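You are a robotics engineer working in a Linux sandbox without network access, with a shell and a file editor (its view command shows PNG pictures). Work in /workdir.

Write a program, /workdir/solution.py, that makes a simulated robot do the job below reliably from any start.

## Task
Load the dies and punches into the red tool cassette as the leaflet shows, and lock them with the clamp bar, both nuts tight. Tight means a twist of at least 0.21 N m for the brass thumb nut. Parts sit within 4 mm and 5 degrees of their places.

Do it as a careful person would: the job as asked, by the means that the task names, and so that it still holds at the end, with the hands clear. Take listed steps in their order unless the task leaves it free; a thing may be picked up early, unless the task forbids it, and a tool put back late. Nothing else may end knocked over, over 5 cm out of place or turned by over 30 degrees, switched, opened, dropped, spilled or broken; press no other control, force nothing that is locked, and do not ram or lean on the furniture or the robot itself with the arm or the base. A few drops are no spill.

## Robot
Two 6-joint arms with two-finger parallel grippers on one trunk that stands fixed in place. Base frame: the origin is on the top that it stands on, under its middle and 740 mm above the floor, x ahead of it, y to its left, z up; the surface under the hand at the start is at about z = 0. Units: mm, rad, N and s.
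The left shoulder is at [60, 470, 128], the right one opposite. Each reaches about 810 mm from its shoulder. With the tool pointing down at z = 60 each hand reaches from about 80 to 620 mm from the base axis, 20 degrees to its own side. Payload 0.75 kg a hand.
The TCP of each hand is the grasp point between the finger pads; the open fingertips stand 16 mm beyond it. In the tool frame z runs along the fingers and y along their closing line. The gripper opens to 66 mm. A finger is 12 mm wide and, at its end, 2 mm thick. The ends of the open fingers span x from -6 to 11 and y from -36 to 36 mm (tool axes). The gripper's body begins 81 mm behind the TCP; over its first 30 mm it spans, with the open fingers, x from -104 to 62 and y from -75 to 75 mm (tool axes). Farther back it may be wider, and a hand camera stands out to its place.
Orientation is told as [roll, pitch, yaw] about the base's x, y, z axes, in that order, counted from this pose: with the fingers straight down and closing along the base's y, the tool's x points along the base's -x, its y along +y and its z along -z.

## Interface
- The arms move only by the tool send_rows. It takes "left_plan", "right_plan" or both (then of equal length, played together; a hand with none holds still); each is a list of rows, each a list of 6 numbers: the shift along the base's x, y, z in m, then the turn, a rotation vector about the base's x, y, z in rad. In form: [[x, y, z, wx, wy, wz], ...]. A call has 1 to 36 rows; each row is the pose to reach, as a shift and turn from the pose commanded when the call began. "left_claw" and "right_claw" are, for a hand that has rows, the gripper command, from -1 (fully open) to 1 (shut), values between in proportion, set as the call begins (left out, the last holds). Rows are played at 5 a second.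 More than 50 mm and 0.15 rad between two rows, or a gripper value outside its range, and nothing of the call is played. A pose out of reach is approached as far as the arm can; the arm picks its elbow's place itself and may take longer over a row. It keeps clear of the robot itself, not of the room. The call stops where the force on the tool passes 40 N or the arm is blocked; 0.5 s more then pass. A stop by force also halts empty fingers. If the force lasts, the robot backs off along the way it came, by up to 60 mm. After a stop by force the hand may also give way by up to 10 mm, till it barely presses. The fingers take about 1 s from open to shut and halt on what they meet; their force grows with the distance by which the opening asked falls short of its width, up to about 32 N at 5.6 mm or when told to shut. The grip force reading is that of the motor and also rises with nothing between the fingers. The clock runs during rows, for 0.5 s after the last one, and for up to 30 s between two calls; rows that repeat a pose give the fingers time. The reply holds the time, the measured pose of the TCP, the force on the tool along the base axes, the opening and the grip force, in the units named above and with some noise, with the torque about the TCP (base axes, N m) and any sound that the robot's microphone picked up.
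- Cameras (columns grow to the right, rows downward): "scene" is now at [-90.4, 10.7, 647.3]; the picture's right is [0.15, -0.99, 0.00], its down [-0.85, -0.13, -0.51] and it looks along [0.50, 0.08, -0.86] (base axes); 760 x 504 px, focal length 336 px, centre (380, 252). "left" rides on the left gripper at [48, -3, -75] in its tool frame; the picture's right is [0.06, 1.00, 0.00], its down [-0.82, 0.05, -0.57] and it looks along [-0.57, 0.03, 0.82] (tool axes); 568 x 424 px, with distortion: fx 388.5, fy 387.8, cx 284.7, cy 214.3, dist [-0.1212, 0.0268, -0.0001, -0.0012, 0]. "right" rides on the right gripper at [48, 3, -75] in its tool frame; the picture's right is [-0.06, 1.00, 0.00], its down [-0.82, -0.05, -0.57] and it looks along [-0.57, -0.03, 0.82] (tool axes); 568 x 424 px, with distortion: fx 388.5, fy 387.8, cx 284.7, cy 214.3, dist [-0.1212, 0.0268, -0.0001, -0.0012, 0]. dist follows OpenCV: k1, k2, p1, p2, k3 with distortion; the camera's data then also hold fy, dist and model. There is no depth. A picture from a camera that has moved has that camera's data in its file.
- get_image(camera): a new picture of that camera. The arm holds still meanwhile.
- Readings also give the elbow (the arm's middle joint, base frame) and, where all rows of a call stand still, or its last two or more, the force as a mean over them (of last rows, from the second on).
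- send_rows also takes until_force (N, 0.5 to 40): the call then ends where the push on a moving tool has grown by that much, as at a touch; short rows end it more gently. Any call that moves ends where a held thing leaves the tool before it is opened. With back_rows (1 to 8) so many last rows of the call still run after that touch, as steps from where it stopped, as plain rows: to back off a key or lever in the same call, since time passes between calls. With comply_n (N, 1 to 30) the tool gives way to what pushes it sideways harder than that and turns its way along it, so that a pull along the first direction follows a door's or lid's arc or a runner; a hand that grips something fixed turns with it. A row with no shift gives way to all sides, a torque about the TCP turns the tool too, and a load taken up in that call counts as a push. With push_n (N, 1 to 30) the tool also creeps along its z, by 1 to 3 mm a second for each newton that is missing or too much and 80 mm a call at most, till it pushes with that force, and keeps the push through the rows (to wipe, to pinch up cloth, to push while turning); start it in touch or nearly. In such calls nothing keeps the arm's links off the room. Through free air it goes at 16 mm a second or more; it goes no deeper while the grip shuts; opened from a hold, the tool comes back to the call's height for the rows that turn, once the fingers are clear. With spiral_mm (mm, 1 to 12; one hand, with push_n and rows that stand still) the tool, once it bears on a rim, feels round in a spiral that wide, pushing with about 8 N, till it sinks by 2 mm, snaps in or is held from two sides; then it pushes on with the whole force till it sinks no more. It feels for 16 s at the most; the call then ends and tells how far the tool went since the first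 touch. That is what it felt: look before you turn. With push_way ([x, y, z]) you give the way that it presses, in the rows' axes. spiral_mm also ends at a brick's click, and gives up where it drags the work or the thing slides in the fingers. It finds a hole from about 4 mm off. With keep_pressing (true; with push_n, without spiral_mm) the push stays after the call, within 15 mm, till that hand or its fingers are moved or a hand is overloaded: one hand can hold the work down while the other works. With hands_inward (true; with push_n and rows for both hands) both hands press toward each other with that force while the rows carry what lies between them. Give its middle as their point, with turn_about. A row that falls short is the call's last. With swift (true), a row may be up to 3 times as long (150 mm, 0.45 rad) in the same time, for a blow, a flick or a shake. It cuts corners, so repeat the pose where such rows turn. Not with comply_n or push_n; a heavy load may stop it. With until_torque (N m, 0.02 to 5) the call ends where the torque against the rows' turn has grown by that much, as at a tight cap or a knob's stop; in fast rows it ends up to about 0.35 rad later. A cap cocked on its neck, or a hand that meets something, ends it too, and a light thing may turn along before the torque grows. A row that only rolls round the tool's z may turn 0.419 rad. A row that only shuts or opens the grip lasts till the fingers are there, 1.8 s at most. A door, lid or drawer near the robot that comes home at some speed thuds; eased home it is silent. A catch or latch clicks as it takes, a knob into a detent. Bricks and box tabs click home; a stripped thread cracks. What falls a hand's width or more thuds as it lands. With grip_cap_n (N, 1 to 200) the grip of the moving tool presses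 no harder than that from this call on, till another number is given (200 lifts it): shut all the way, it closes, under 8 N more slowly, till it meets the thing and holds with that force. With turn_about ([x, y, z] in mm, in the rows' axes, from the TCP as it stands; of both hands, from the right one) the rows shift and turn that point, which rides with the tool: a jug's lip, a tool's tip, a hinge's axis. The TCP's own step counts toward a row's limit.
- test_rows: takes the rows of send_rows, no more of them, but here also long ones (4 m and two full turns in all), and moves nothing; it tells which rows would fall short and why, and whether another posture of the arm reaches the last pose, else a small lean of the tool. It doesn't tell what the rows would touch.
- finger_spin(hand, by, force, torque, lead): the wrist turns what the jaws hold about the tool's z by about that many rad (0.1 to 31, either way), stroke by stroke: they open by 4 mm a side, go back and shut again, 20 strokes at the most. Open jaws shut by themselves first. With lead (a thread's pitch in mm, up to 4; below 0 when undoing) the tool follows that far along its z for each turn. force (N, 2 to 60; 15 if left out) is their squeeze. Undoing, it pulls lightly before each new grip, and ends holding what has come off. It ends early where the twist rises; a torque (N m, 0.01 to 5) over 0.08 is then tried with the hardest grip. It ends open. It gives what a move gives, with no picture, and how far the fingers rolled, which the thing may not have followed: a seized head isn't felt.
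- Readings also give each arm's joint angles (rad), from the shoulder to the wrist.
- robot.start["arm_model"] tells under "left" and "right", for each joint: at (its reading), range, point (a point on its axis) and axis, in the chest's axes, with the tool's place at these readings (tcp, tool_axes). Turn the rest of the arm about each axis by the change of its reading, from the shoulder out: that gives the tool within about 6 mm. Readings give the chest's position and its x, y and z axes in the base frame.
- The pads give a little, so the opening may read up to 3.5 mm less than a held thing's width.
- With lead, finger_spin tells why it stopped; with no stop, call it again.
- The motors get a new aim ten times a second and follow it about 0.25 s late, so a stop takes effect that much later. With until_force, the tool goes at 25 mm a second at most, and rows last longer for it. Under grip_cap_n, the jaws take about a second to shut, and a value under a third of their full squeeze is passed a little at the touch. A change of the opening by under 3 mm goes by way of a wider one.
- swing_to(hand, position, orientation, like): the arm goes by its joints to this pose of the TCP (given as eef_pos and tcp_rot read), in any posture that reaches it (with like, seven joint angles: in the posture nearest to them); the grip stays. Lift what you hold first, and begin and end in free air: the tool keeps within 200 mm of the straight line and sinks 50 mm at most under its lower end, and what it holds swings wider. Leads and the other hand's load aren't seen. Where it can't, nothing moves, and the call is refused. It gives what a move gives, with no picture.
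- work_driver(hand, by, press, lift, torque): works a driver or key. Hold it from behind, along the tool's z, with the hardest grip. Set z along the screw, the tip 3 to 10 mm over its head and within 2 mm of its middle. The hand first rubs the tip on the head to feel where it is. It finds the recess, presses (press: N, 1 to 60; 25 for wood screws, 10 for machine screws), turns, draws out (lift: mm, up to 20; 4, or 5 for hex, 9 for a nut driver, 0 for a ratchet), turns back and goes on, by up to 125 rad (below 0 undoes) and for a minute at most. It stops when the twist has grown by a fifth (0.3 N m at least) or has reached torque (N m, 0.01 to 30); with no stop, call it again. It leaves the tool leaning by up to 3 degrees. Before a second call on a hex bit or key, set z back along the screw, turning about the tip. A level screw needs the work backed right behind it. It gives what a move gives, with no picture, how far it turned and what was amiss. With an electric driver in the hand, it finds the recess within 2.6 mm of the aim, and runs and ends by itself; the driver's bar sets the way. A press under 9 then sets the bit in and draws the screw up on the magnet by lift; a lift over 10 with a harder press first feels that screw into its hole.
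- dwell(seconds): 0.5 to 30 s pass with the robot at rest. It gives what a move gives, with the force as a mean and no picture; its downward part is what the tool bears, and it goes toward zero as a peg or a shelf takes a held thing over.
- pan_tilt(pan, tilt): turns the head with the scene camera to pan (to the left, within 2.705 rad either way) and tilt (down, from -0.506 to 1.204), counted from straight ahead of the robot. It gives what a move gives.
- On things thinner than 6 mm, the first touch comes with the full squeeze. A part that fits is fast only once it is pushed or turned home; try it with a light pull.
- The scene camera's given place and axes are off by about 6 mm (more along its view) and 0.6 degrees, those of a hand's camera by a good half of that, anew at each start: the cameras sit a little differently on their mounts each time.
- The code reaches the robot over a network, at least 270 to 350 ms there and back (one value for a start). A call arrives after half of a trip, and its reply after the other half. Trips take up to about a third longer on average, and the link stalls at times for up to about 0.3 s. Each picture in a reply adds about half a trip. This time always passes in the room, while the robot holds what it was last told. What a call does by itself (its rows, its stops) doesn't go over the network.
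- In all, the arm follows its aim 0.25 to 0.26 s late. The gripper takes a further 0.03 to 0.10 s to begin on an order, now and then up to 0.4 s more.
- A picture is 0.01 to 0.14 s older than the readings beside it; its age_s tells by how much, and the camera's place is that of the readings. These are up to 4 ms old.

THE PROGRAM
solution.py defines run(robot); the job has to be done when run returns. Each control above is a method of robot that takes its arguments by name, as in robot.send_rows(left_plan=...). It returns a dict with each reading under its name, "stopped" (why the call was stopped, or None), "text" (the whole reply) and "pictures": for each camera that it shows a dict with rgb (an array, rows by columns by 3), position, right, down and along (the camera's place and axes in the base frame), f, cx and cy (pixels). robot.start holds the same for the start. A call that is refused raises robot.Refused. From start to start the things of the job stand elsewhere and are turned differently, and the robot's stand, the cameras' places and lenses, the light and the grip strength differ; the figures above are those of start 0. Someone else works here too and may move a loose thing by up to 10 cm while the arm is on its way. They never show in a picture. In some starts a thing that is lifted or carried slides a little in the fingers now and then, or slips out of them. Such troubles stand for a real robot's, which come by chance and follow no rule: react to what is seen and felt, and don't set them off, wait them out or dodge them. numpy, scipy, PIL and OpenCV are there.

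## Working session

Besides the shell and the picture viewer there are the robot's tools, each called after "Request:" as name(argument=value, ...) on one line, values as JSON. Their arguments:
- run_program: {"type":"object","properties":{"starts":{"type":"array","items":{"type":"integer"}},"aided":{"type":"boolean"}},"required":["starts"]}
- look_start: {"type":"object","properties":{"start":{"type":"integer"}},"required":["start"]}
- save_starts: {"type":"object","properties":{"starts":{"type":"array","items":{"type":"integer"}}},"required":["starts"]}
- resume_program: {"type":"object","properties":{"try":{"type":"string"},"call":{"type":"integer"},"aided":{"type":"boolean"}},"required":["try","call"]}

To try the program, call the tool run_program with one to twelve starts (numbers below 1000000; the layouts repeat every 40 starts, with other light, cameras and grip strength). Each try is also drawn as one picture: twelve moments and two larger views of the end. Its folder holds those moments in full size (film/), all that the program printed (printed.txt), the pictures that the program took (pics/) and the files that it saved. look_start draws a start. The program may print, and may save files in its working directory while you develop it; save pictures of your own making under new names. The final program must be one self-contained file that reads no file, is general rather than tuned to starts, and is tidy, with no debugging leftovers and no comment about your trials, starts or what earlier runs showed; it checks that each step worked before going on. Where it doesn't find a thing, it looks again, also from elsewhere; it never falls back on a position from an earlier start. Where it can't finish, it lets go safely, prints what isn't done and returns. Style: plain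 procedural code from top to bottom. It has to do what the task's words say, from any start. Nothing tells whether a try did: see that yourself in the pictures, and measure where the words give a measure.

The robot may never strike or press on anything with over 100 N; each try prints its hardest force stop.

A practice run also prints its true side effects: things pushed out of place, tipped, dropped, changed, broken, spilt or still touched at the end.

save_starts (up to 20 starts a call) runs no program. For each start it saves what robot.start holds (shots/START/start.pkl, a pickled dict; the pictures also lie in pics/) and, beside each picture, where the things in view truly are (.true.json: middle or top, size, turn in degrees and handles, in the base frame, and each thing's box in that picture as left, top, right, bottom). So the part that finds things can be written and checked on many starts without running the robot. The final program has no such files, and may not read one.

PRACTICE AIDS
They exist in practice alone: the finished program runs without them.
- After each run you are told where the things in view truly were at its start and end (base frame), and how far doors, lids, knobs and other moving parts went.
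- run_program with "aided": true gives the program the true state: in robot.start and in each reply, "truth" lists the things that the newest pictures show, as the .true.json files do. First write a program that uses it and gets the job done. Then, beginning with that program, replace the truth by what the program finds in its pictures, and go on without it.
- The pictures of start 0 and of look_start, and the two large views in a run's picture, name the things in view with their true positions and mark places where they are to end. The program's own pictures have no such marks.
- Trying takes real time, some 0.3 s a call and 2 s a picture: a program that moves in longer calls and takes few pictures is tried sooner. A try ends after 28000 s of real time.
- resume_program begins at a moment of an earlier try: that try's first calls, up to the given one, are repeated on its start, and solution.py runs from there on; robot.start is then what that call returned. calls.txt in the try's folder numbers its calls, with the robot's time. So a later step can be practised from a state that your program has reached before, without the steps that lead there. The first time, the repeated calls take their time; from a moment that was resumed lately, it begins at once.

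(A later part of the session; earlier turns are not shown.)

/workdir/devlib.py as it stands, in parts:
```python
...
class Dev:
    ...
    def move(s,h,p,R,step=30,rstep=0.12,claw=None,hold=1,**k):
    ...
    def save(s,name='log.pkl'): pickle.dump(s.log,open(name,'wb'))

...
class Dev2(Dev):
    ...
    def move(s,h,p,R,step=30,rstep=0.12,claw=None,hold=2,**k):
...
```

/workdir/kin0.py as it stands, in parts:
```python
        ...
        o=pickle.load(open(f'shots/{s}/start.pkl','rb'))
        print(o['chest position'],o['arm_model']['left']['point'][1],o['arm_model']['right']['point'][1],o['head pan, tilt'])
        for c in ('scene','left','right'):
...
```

View /workdir/pics/a.png

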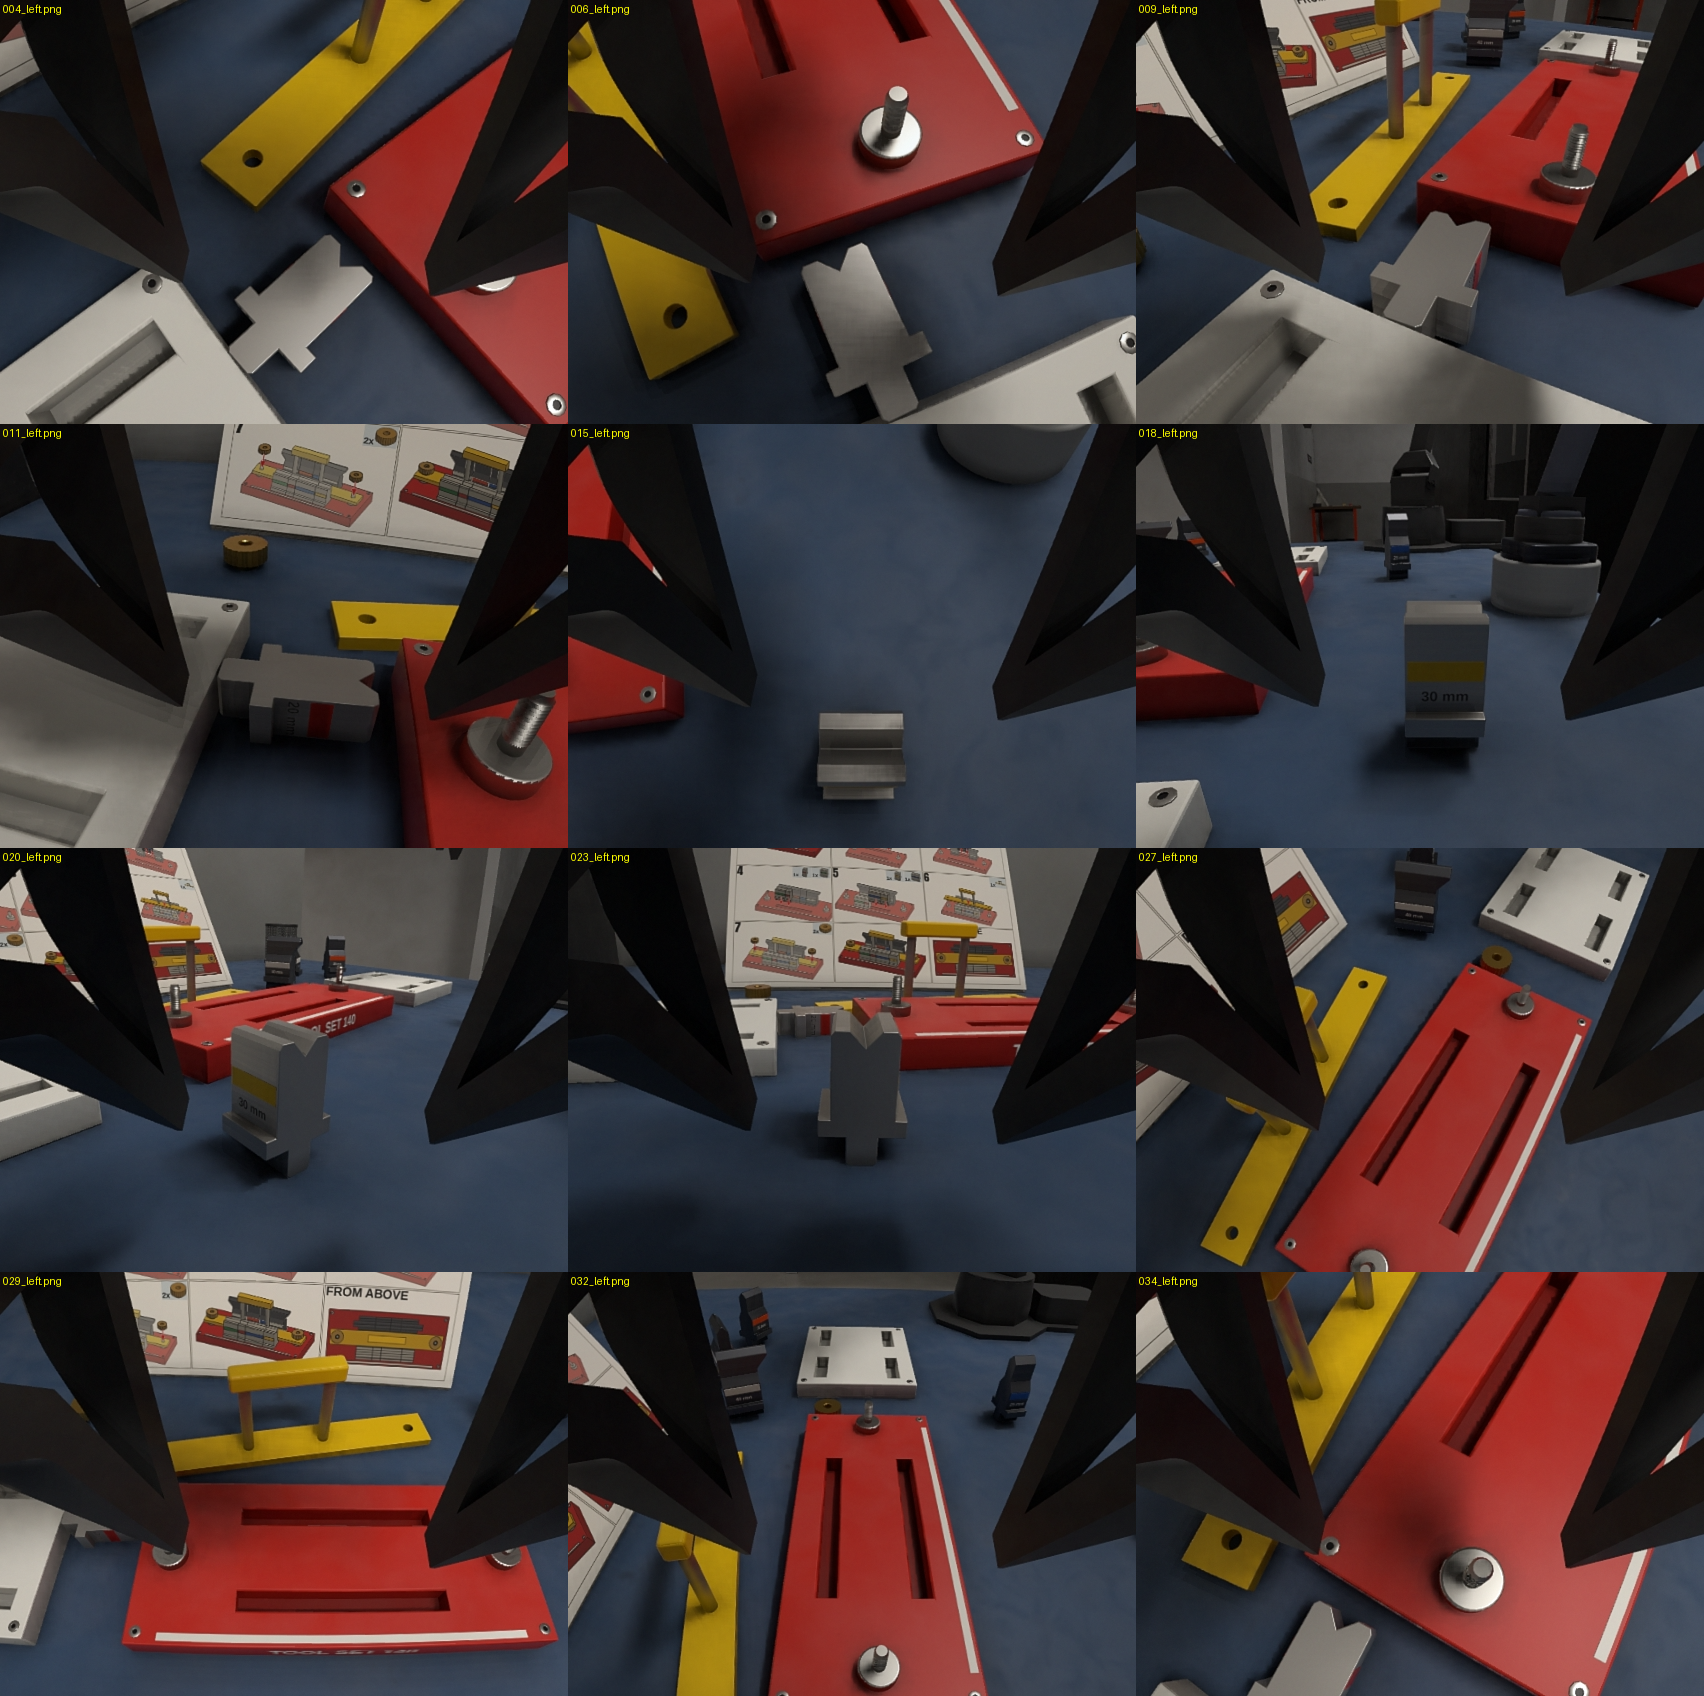

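View /workdir/pics/b.png

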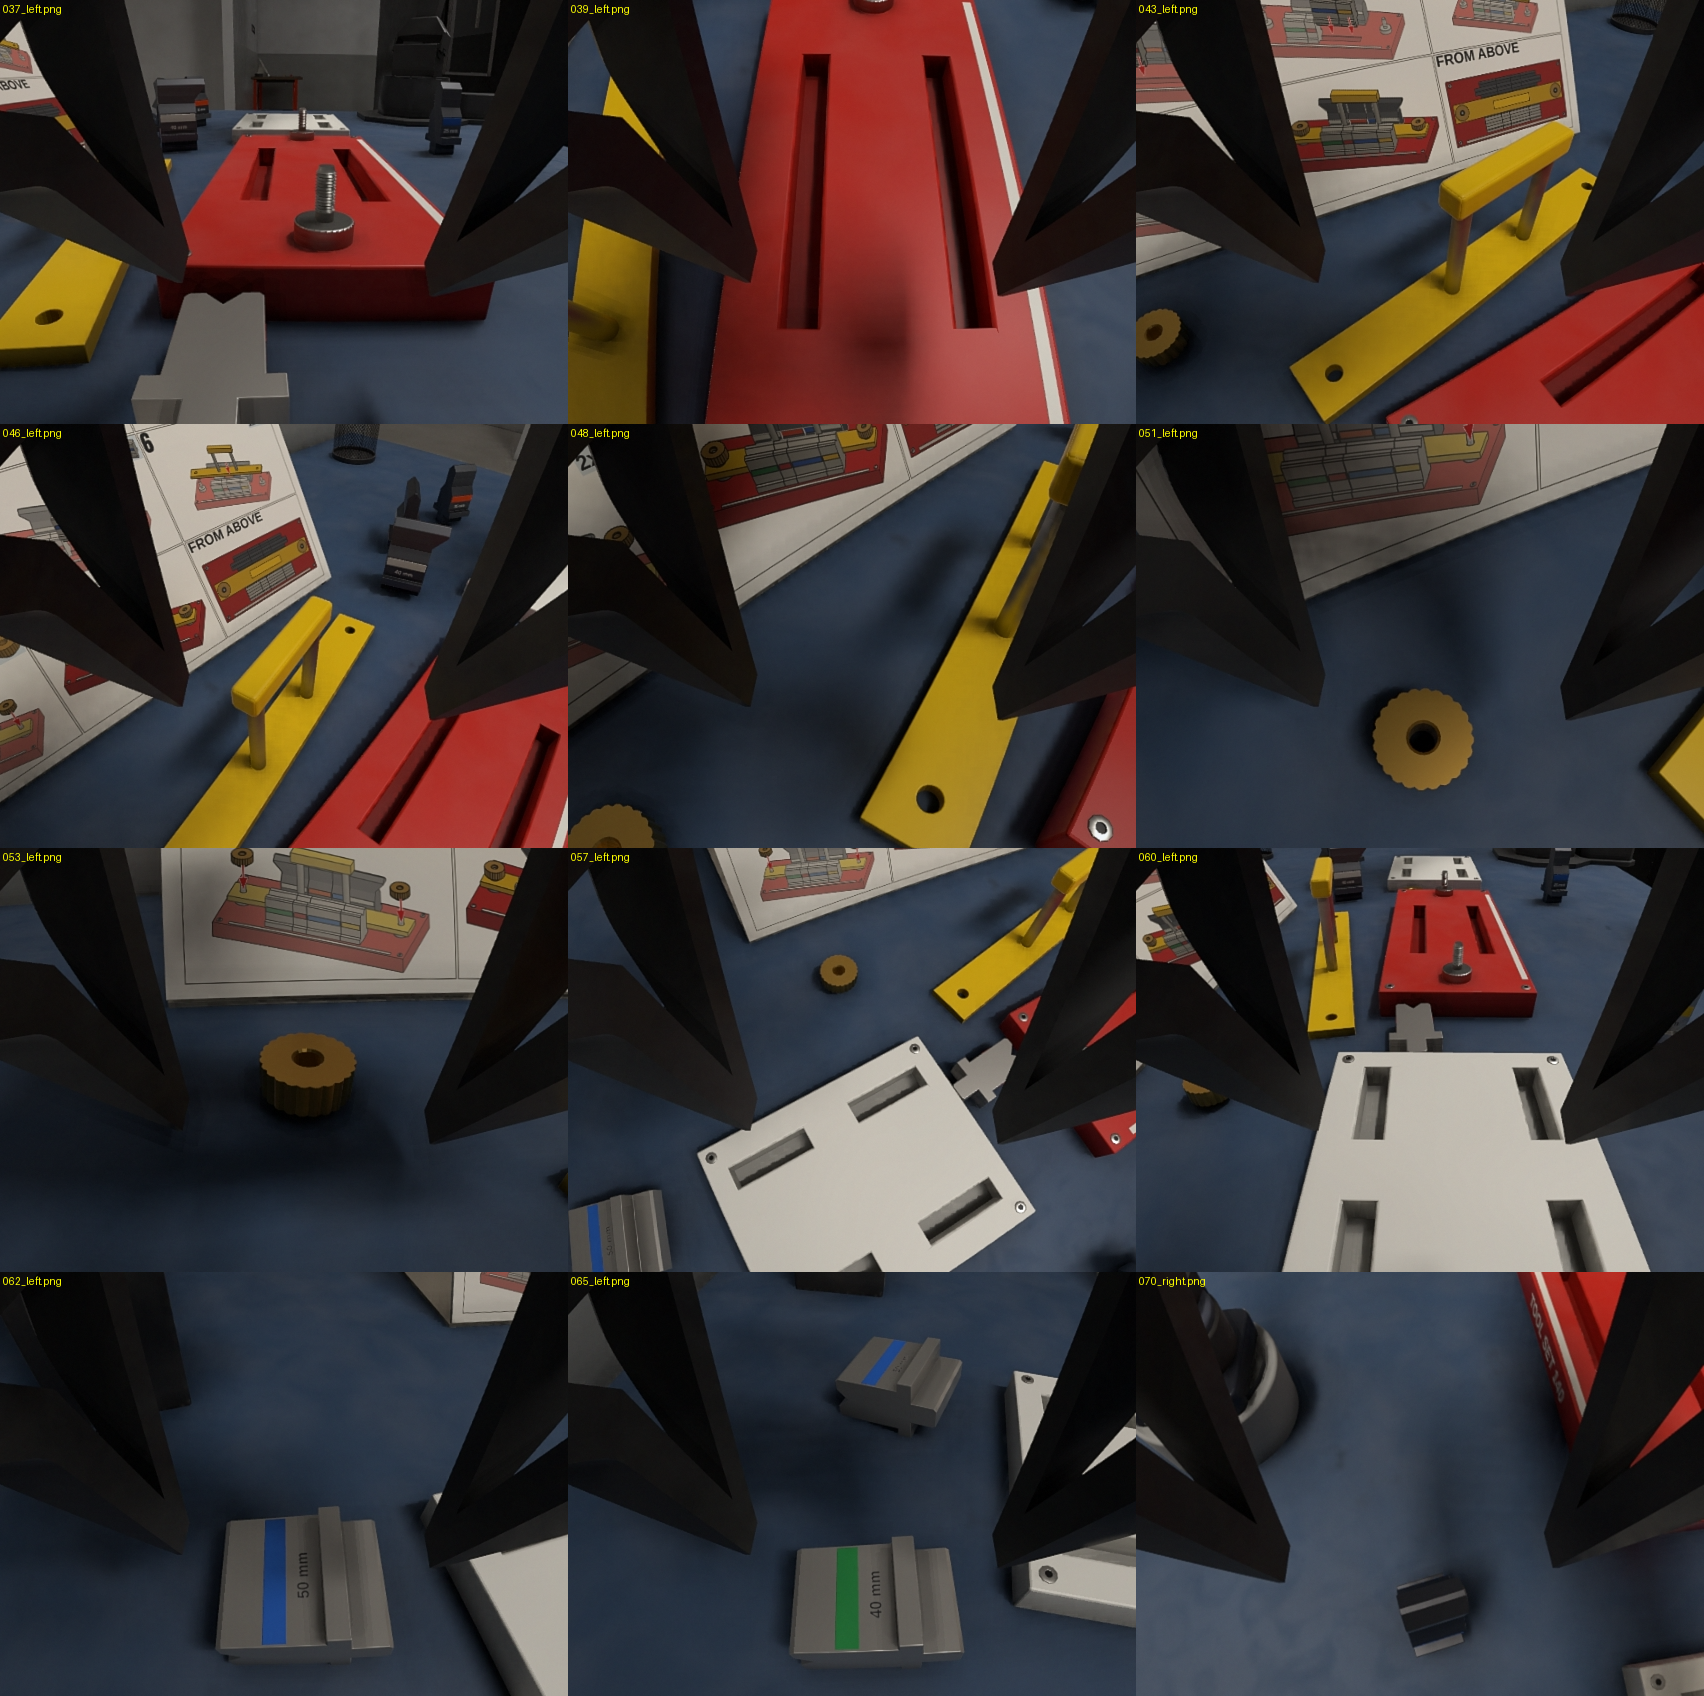

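View /workdir/pics/c.png

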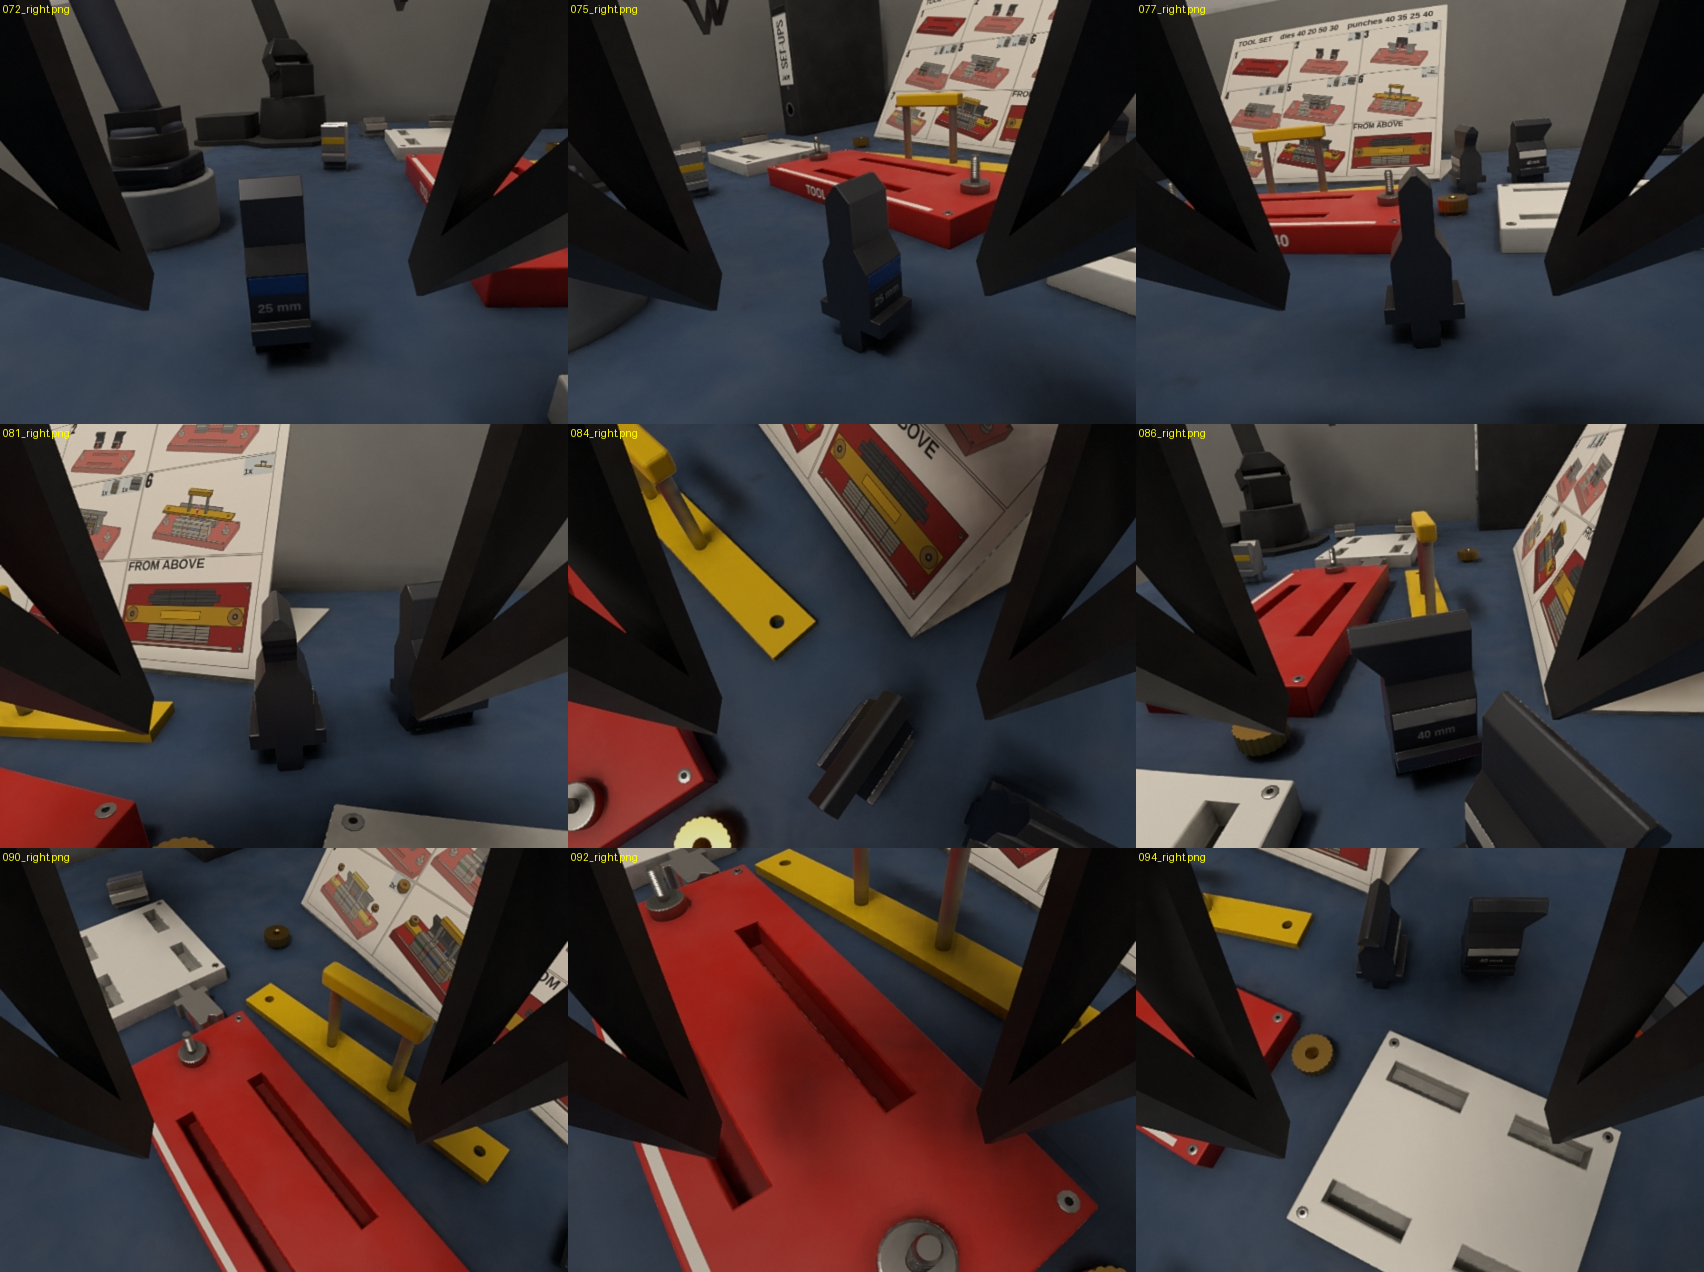

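```bash
cd /workdir; cat > crop.py <<'E'
from PIL import Image, ImageDraw
def crop(f,b,s=4,g=0.55,rot=True):
    im=Image.open(f).convert('RGB')
    if rot: im=im.rotate(180)
    im=im.crop(b); return im.resize((im.width*s,im.height*s),Image.BICUBIC).point(lambda v:int(255*(v/255)**g))
def sheet(ims,out,W=1700):
    x=y=h=0; pos=[]
    for im in ims:
        if x+im.width>W: x=0;y+=h;h=0
        pos.append((x,y)); x+=im.width; h=max(h,im.height)
    S=Image.new('RGB',(W,y+h))
    for im,p in zip(ims,pos): S.paste(im,p)
    S.save(out)
E
python3 - <<'E'
from crop import *
P='runs/006_start0/pics/'
sheet([crop(P+'004_left.png',(220,225,385,385)),crop(P+'023_left.png',(240,155,350,325)),crop(P+'077_right.png',(235,160,345,355),g=0.4),
crop(P+'086_right.png',(205,180,360,365),g=0.4),crop(P+'037_left.png',(280,150,370,260),5),crop(P+'062_left.png',(205,225,405,400),3),
crop(P+'039_left.png',(200,270,265,340),5),crop(P+'075_right.png',(245,165,355,360),3,g=0.4),crop(P+'051_left.png',(230,255,345,375),4),crop(P+'060_left.png',(190,195,290,300),4)],'pics/a.png')
E
```

```text
(no output)
```

View /workdir/pics/a.png

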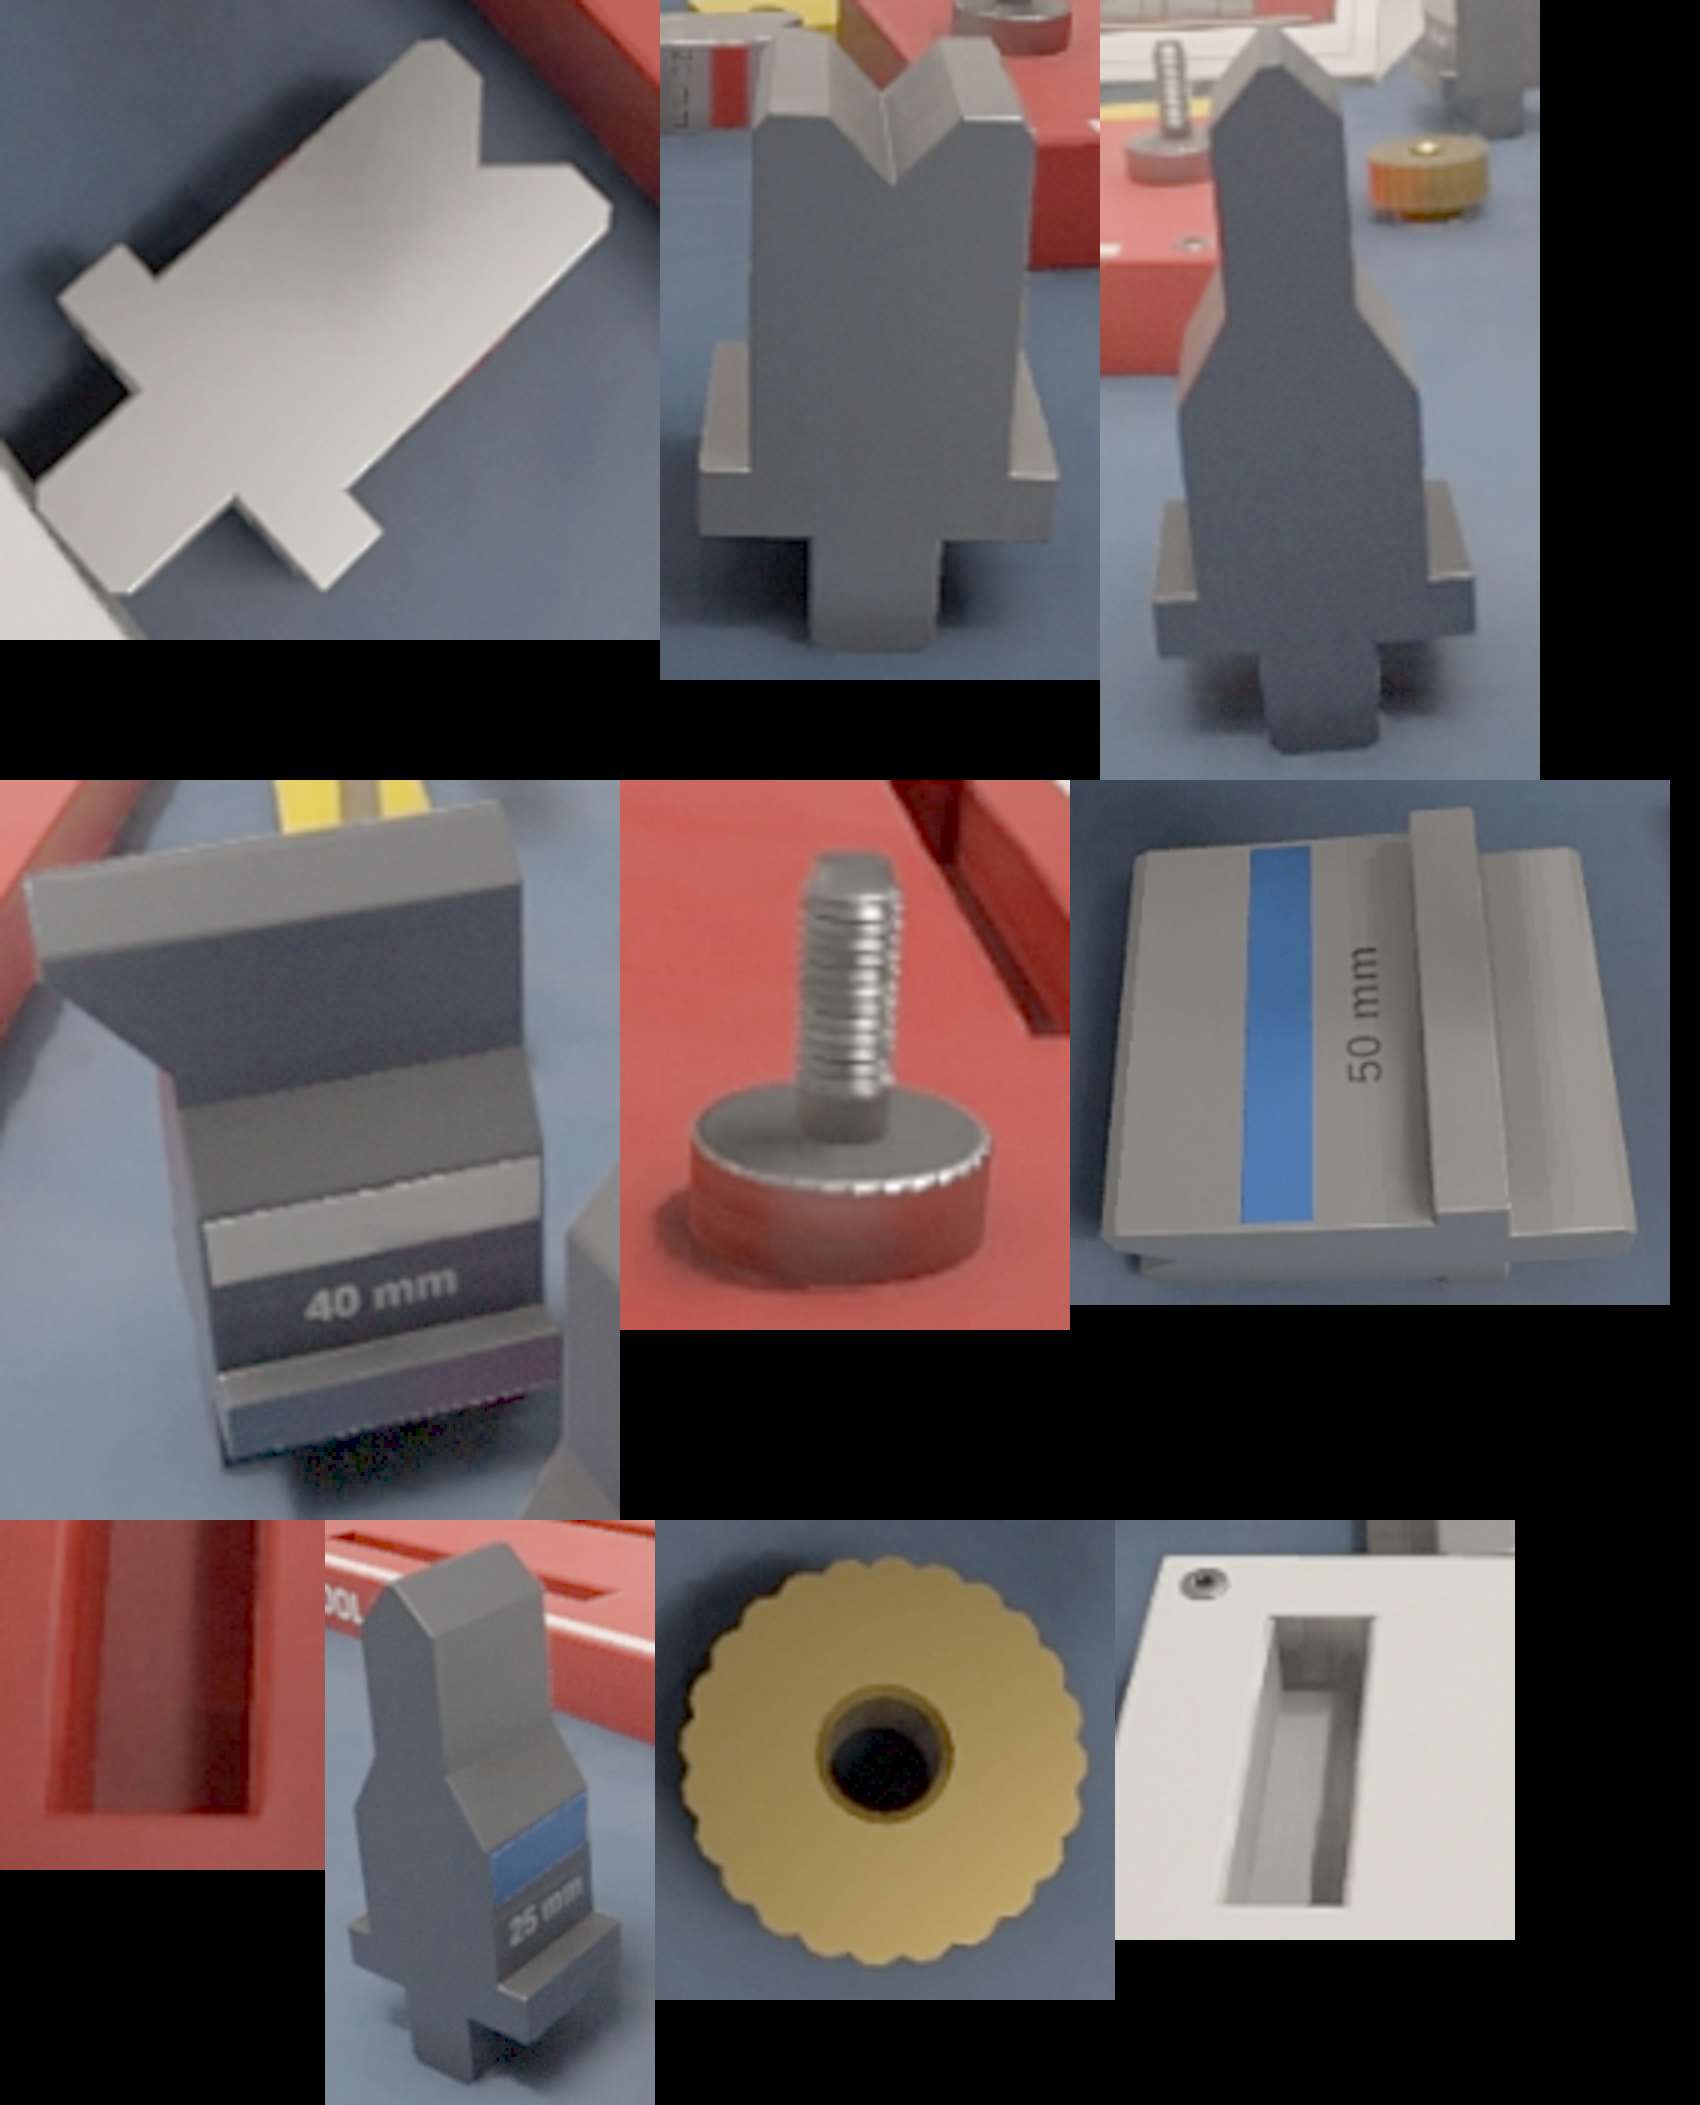

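```bash
cd /workdir
cat > vis0.py <<'E'
import numpy as np, cv2
from scipy.spatial import ConvexHull
from scipy.spatial.transform import Rotation as Rot
def frame(R=np.eye(3),p=(0,0,0)):
    T=np.eye(4); T[:3,:3]=R; T[:3,3]=p; return T
def inv(T): return frame(T[:3,:3].T,-T[:3,:3].T@T[:3,3])
def put(T,P): return P@T[:3,:3].T+T[:3,3]
def rv(w): return cv2.Rodrigues(np.asarray(w,float))[0]
def twist(x): return frame(rv(x[3:]),x[:3])
def flat(x,y,a,z=0): return frame(rv([0,0,a]),(x,y,z))
def view(P):
    rgb=P['rgb']; R=np.c_[P['right'],P['down'],P['along']]
    u,_,v=np.linalg.svd(R); R=u@v
    if 'dist' in P:
        K=np.array([[P['f'],0,P['cx']],[0,P['fy'],P['cy']],[0,0,1]]); f=P['f']; c=(310.,230.)
        mx,my=cv2.initUndistortRectifyMap(K,np.array(P['dist']),np.diag([-1.,-1,1]),np.array([[f,0,c[0]],[0,f,c[1]],[0,0,1]]),(620,460),cv2.CV_32F)
        ok=(mx>1)&(my>1)&(mx<rgb.shape[1]-2)&(my<rgb.shape[0]-2)
        img=cv2.remap(rgb.astype(np.float32),mx,my,cv2.INTER_CUBIC,borderMode=cv2.BORDER_REPLICATE); R=R@np.diag([-1.,-1,1])
    else:
        img=rgb.astype(np.float32); f=P['f']; c=(P['cx'],P['cy']); ok=np.ones(img.shape[:2],bool)
    return dict(img=img,f=f,c=np.array(c),T=frame(R,P['position']),ok=ok)
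def proj(V,P,T=None):
    T=V['T'] if T is None else T
    Q=(P-T[:3,3])@T[:3,:3]
    return Q[...,:2]/np.maximum(Q[...,2:],1e-3)*V['f']+V['c']
def ground(V,uv,z=0):
    d=np.concatenate([(np.array(uv,float)-V['c'])/V['f'],np.ones(np.shape(uv)[:-1]+(1,))],-1)@V['T'][:3,:3].T
    return V['T'][:3,3]+d*((z-V['T'][2,3])/d[...,2:])
E
python3 - <<'E'
import pickle,numpy as np
from vis0 import *
from PIL import Image
L=pickle.load(open('runs/006_start0/log.pkl','rb'))
n,k,o=L[-1]; V=view(o['pictures']['scene'])
Image.fromarray(o['pictures']['scene']['rgb']).crop((200,160,620,330)).resize((1680,680),Image.BICUBIC).save('pics/a.png')
E
```

```text
(no output)
```

View /workdir/pics/a.png

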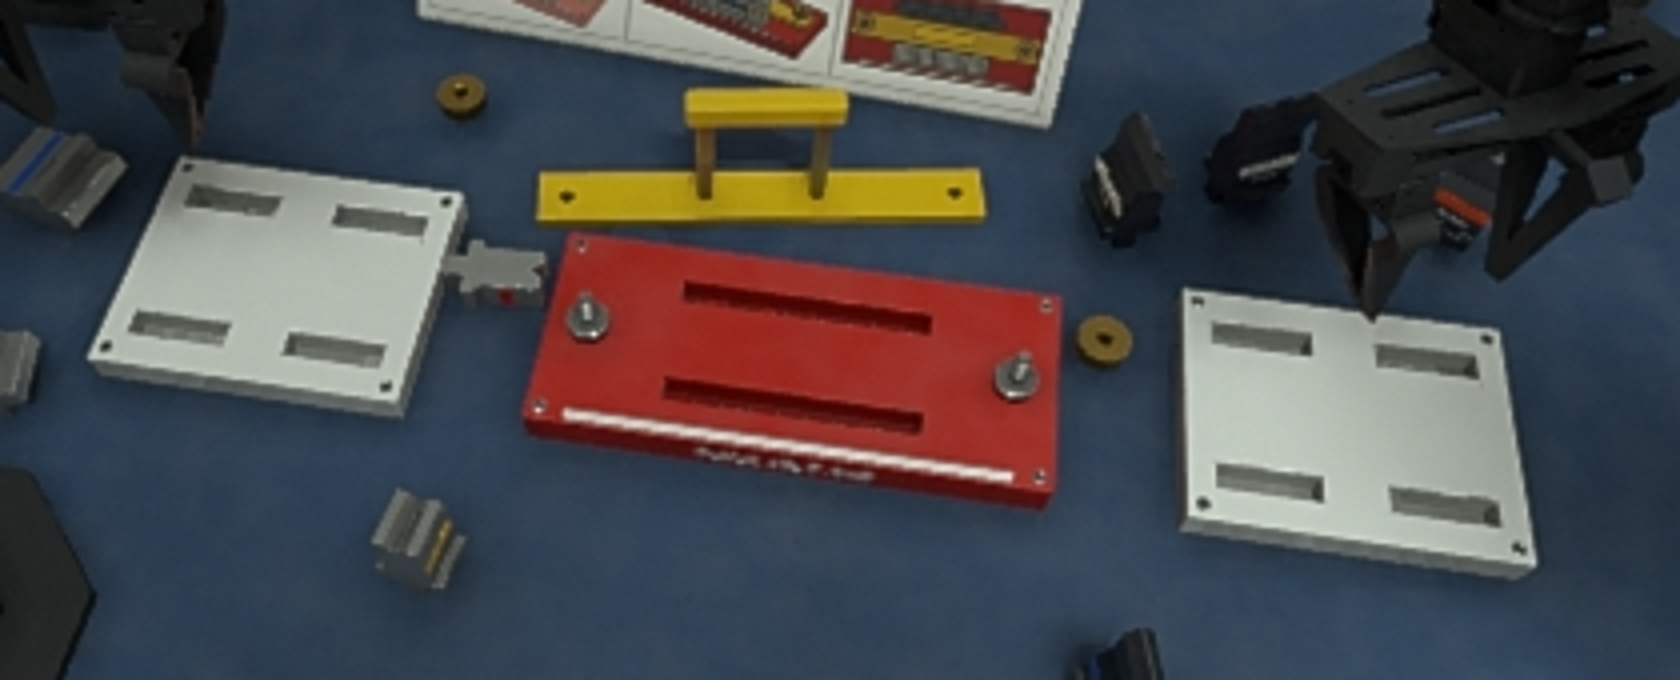

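```bash
cd /workdir; python3 - <<'E'
import pickle,numpy as np
from vis0 import *
np.set_printoptions(precision=1,suppress=True)
L=pickle.load(open('runs/006_start0/log.pkl','rb'))
n,k,o=L[-1]; V=view(o['pictures']['scene'])
def G(pts,z): return ground(V,(np.array(pts,float)+.5)/4-.5+[200,160],z)
def rect(name,pts,z,inner={}):
    P=G(pts,z); c=P.mean(0); ey=(P[0]-P[1]+P[3]-P[2])/2; ex=(P[0]-P[3]+P[1]-P[2])/2
    a=np.arctan2(-ey[0],ey[1]); print(name,c,np.degrees(a),np.linalg.norm(ex),np.linalg.norm(ey))
    T=inv(flat(c[0],c[1],a))
    for k,(p,zz) in inner.items(): print('  ',k,put(T,G(p,zz))[:,:2].tolist().__repr__()[:0],np.round(put(T,G(p,zz))[:,:2],1).tolist())
rect('cass',[(568,232),(1062,297),(1050,490),(523,418)],25,dict(far=([(685,281),(932,314),(931,334),(683,300)],25),near=([(666,377),(923,412),(921,433),(663,398)],25),col=([(587,318),(1017,377)],33),stripe=([(564,408),(1012,471),(1011,481),(562,418)],25),screw=([(581,244),(1046,304),(1039,475),(540,404)],25)))
rect('rackL',[(181,157),(466,192),(404,402),(87,357)],20,dict(p=([(192,185),(281,197),(273,216),(183,204),(290,334),(385,346),(379,367),(281,355)],20),screw=([(187,167),(445,202),(386,386),(106,346)],20)))
rect('rackR',[(1183,288),(1500,329),(1536,565),(1181,517)],20)
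rect('bar',[(540,172),(982,168),(986,213),(537,217)],8,dict(h=([(567,196),(954,192)],8),post=([(705,194),(818,193)],8),top=([(685,90),(846,90),(847,106),(685,106)],94)))
for t in o['truth']: print(t['name'],t['centre'],t['yaw'])
E
```

```text
cass [289.7  27.8  25. ] -0.1711696212136179 121.32072684112104 278.1314445332267
   far  [[38.1, 68.3], [37.6, -69.9], [24.5, -70.4], [25.4, 67.3]]
   near  [[-24.8, 67.9], [-24.8, -70.0], [-37.5, -69.9], [-37.8, 67.2]]
   col  [[0.5, 115.7], [-0.5, -116.8]]
   stripe  [[-51.9, 117.8], [-52.3, -118.0], [-58.1, -117.8], [-58.0, 117.6]]
   screw  [[54.1, 131.2], [54.1, -131.8], [-52.5, -131.8], [-51.5, 130.9]]
rackL [302.9 321.8  20. ] -0.09164672446084399 142.30557031987018 176.7840623759468
   p  [[51.6, 74.0], [51.1, 19.3], [37.0, 19.4], [37.3, 74.3], [-39.5, -15.9], [-39.0, -69.8], [-52.4, -70.4], [-53.3, -15.4]]
   screw  [[64.1, 81.8], [62.4, -76.8], [-63.4, -77.4], [-62.5, 81.2]]
rackR [ 297.9 -265.7   20. ] -0.07852537910410881 142.14586082603304 173.53111144932603
bar [409.9  63.8   8. ] 9.430123092525092 34.018031405635085 267.1189468987455
   h  [[-1.5, 116.4], [-1.1, -115.4]]
   post  [[-0.9, 33.9], [-0.9, -33.9]]
   top  [[3.2, 43.8], [2.2, -44.0], [-9.2, -43.9], [-8.2, 43.8]]
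green-banded die [211.0, 476.0, 17.0] 12.0
red-banded die [323.0, 212.0, 10.0] -63.0
blue-banded die [345.0, 485.0, 17.0] -14.0
yellow-banded die [145.0, 205.0, 30.0] 171.0
ear punch [469.0, -227.0, 40.0] -63.0
orange-banded punch [452.0, -343.0, 40.0] -121.0
blue-banded punch [127.0, -145.0, 40.0] 12.0
ear punch [423.0, -149.0, 40.0] -160.0
clamp bar [409.0, 67.0, 47.0] -80.0
brass thumb nut [452.0, 264.0, 9.0] 44.0
brass thumb nut [333.0, -139.0, 9.0] -40.0
leaflet [604.0, 98.0, 133.0] -94.0
ring binder [620.0, 560.0, 159.0] -88.0
```

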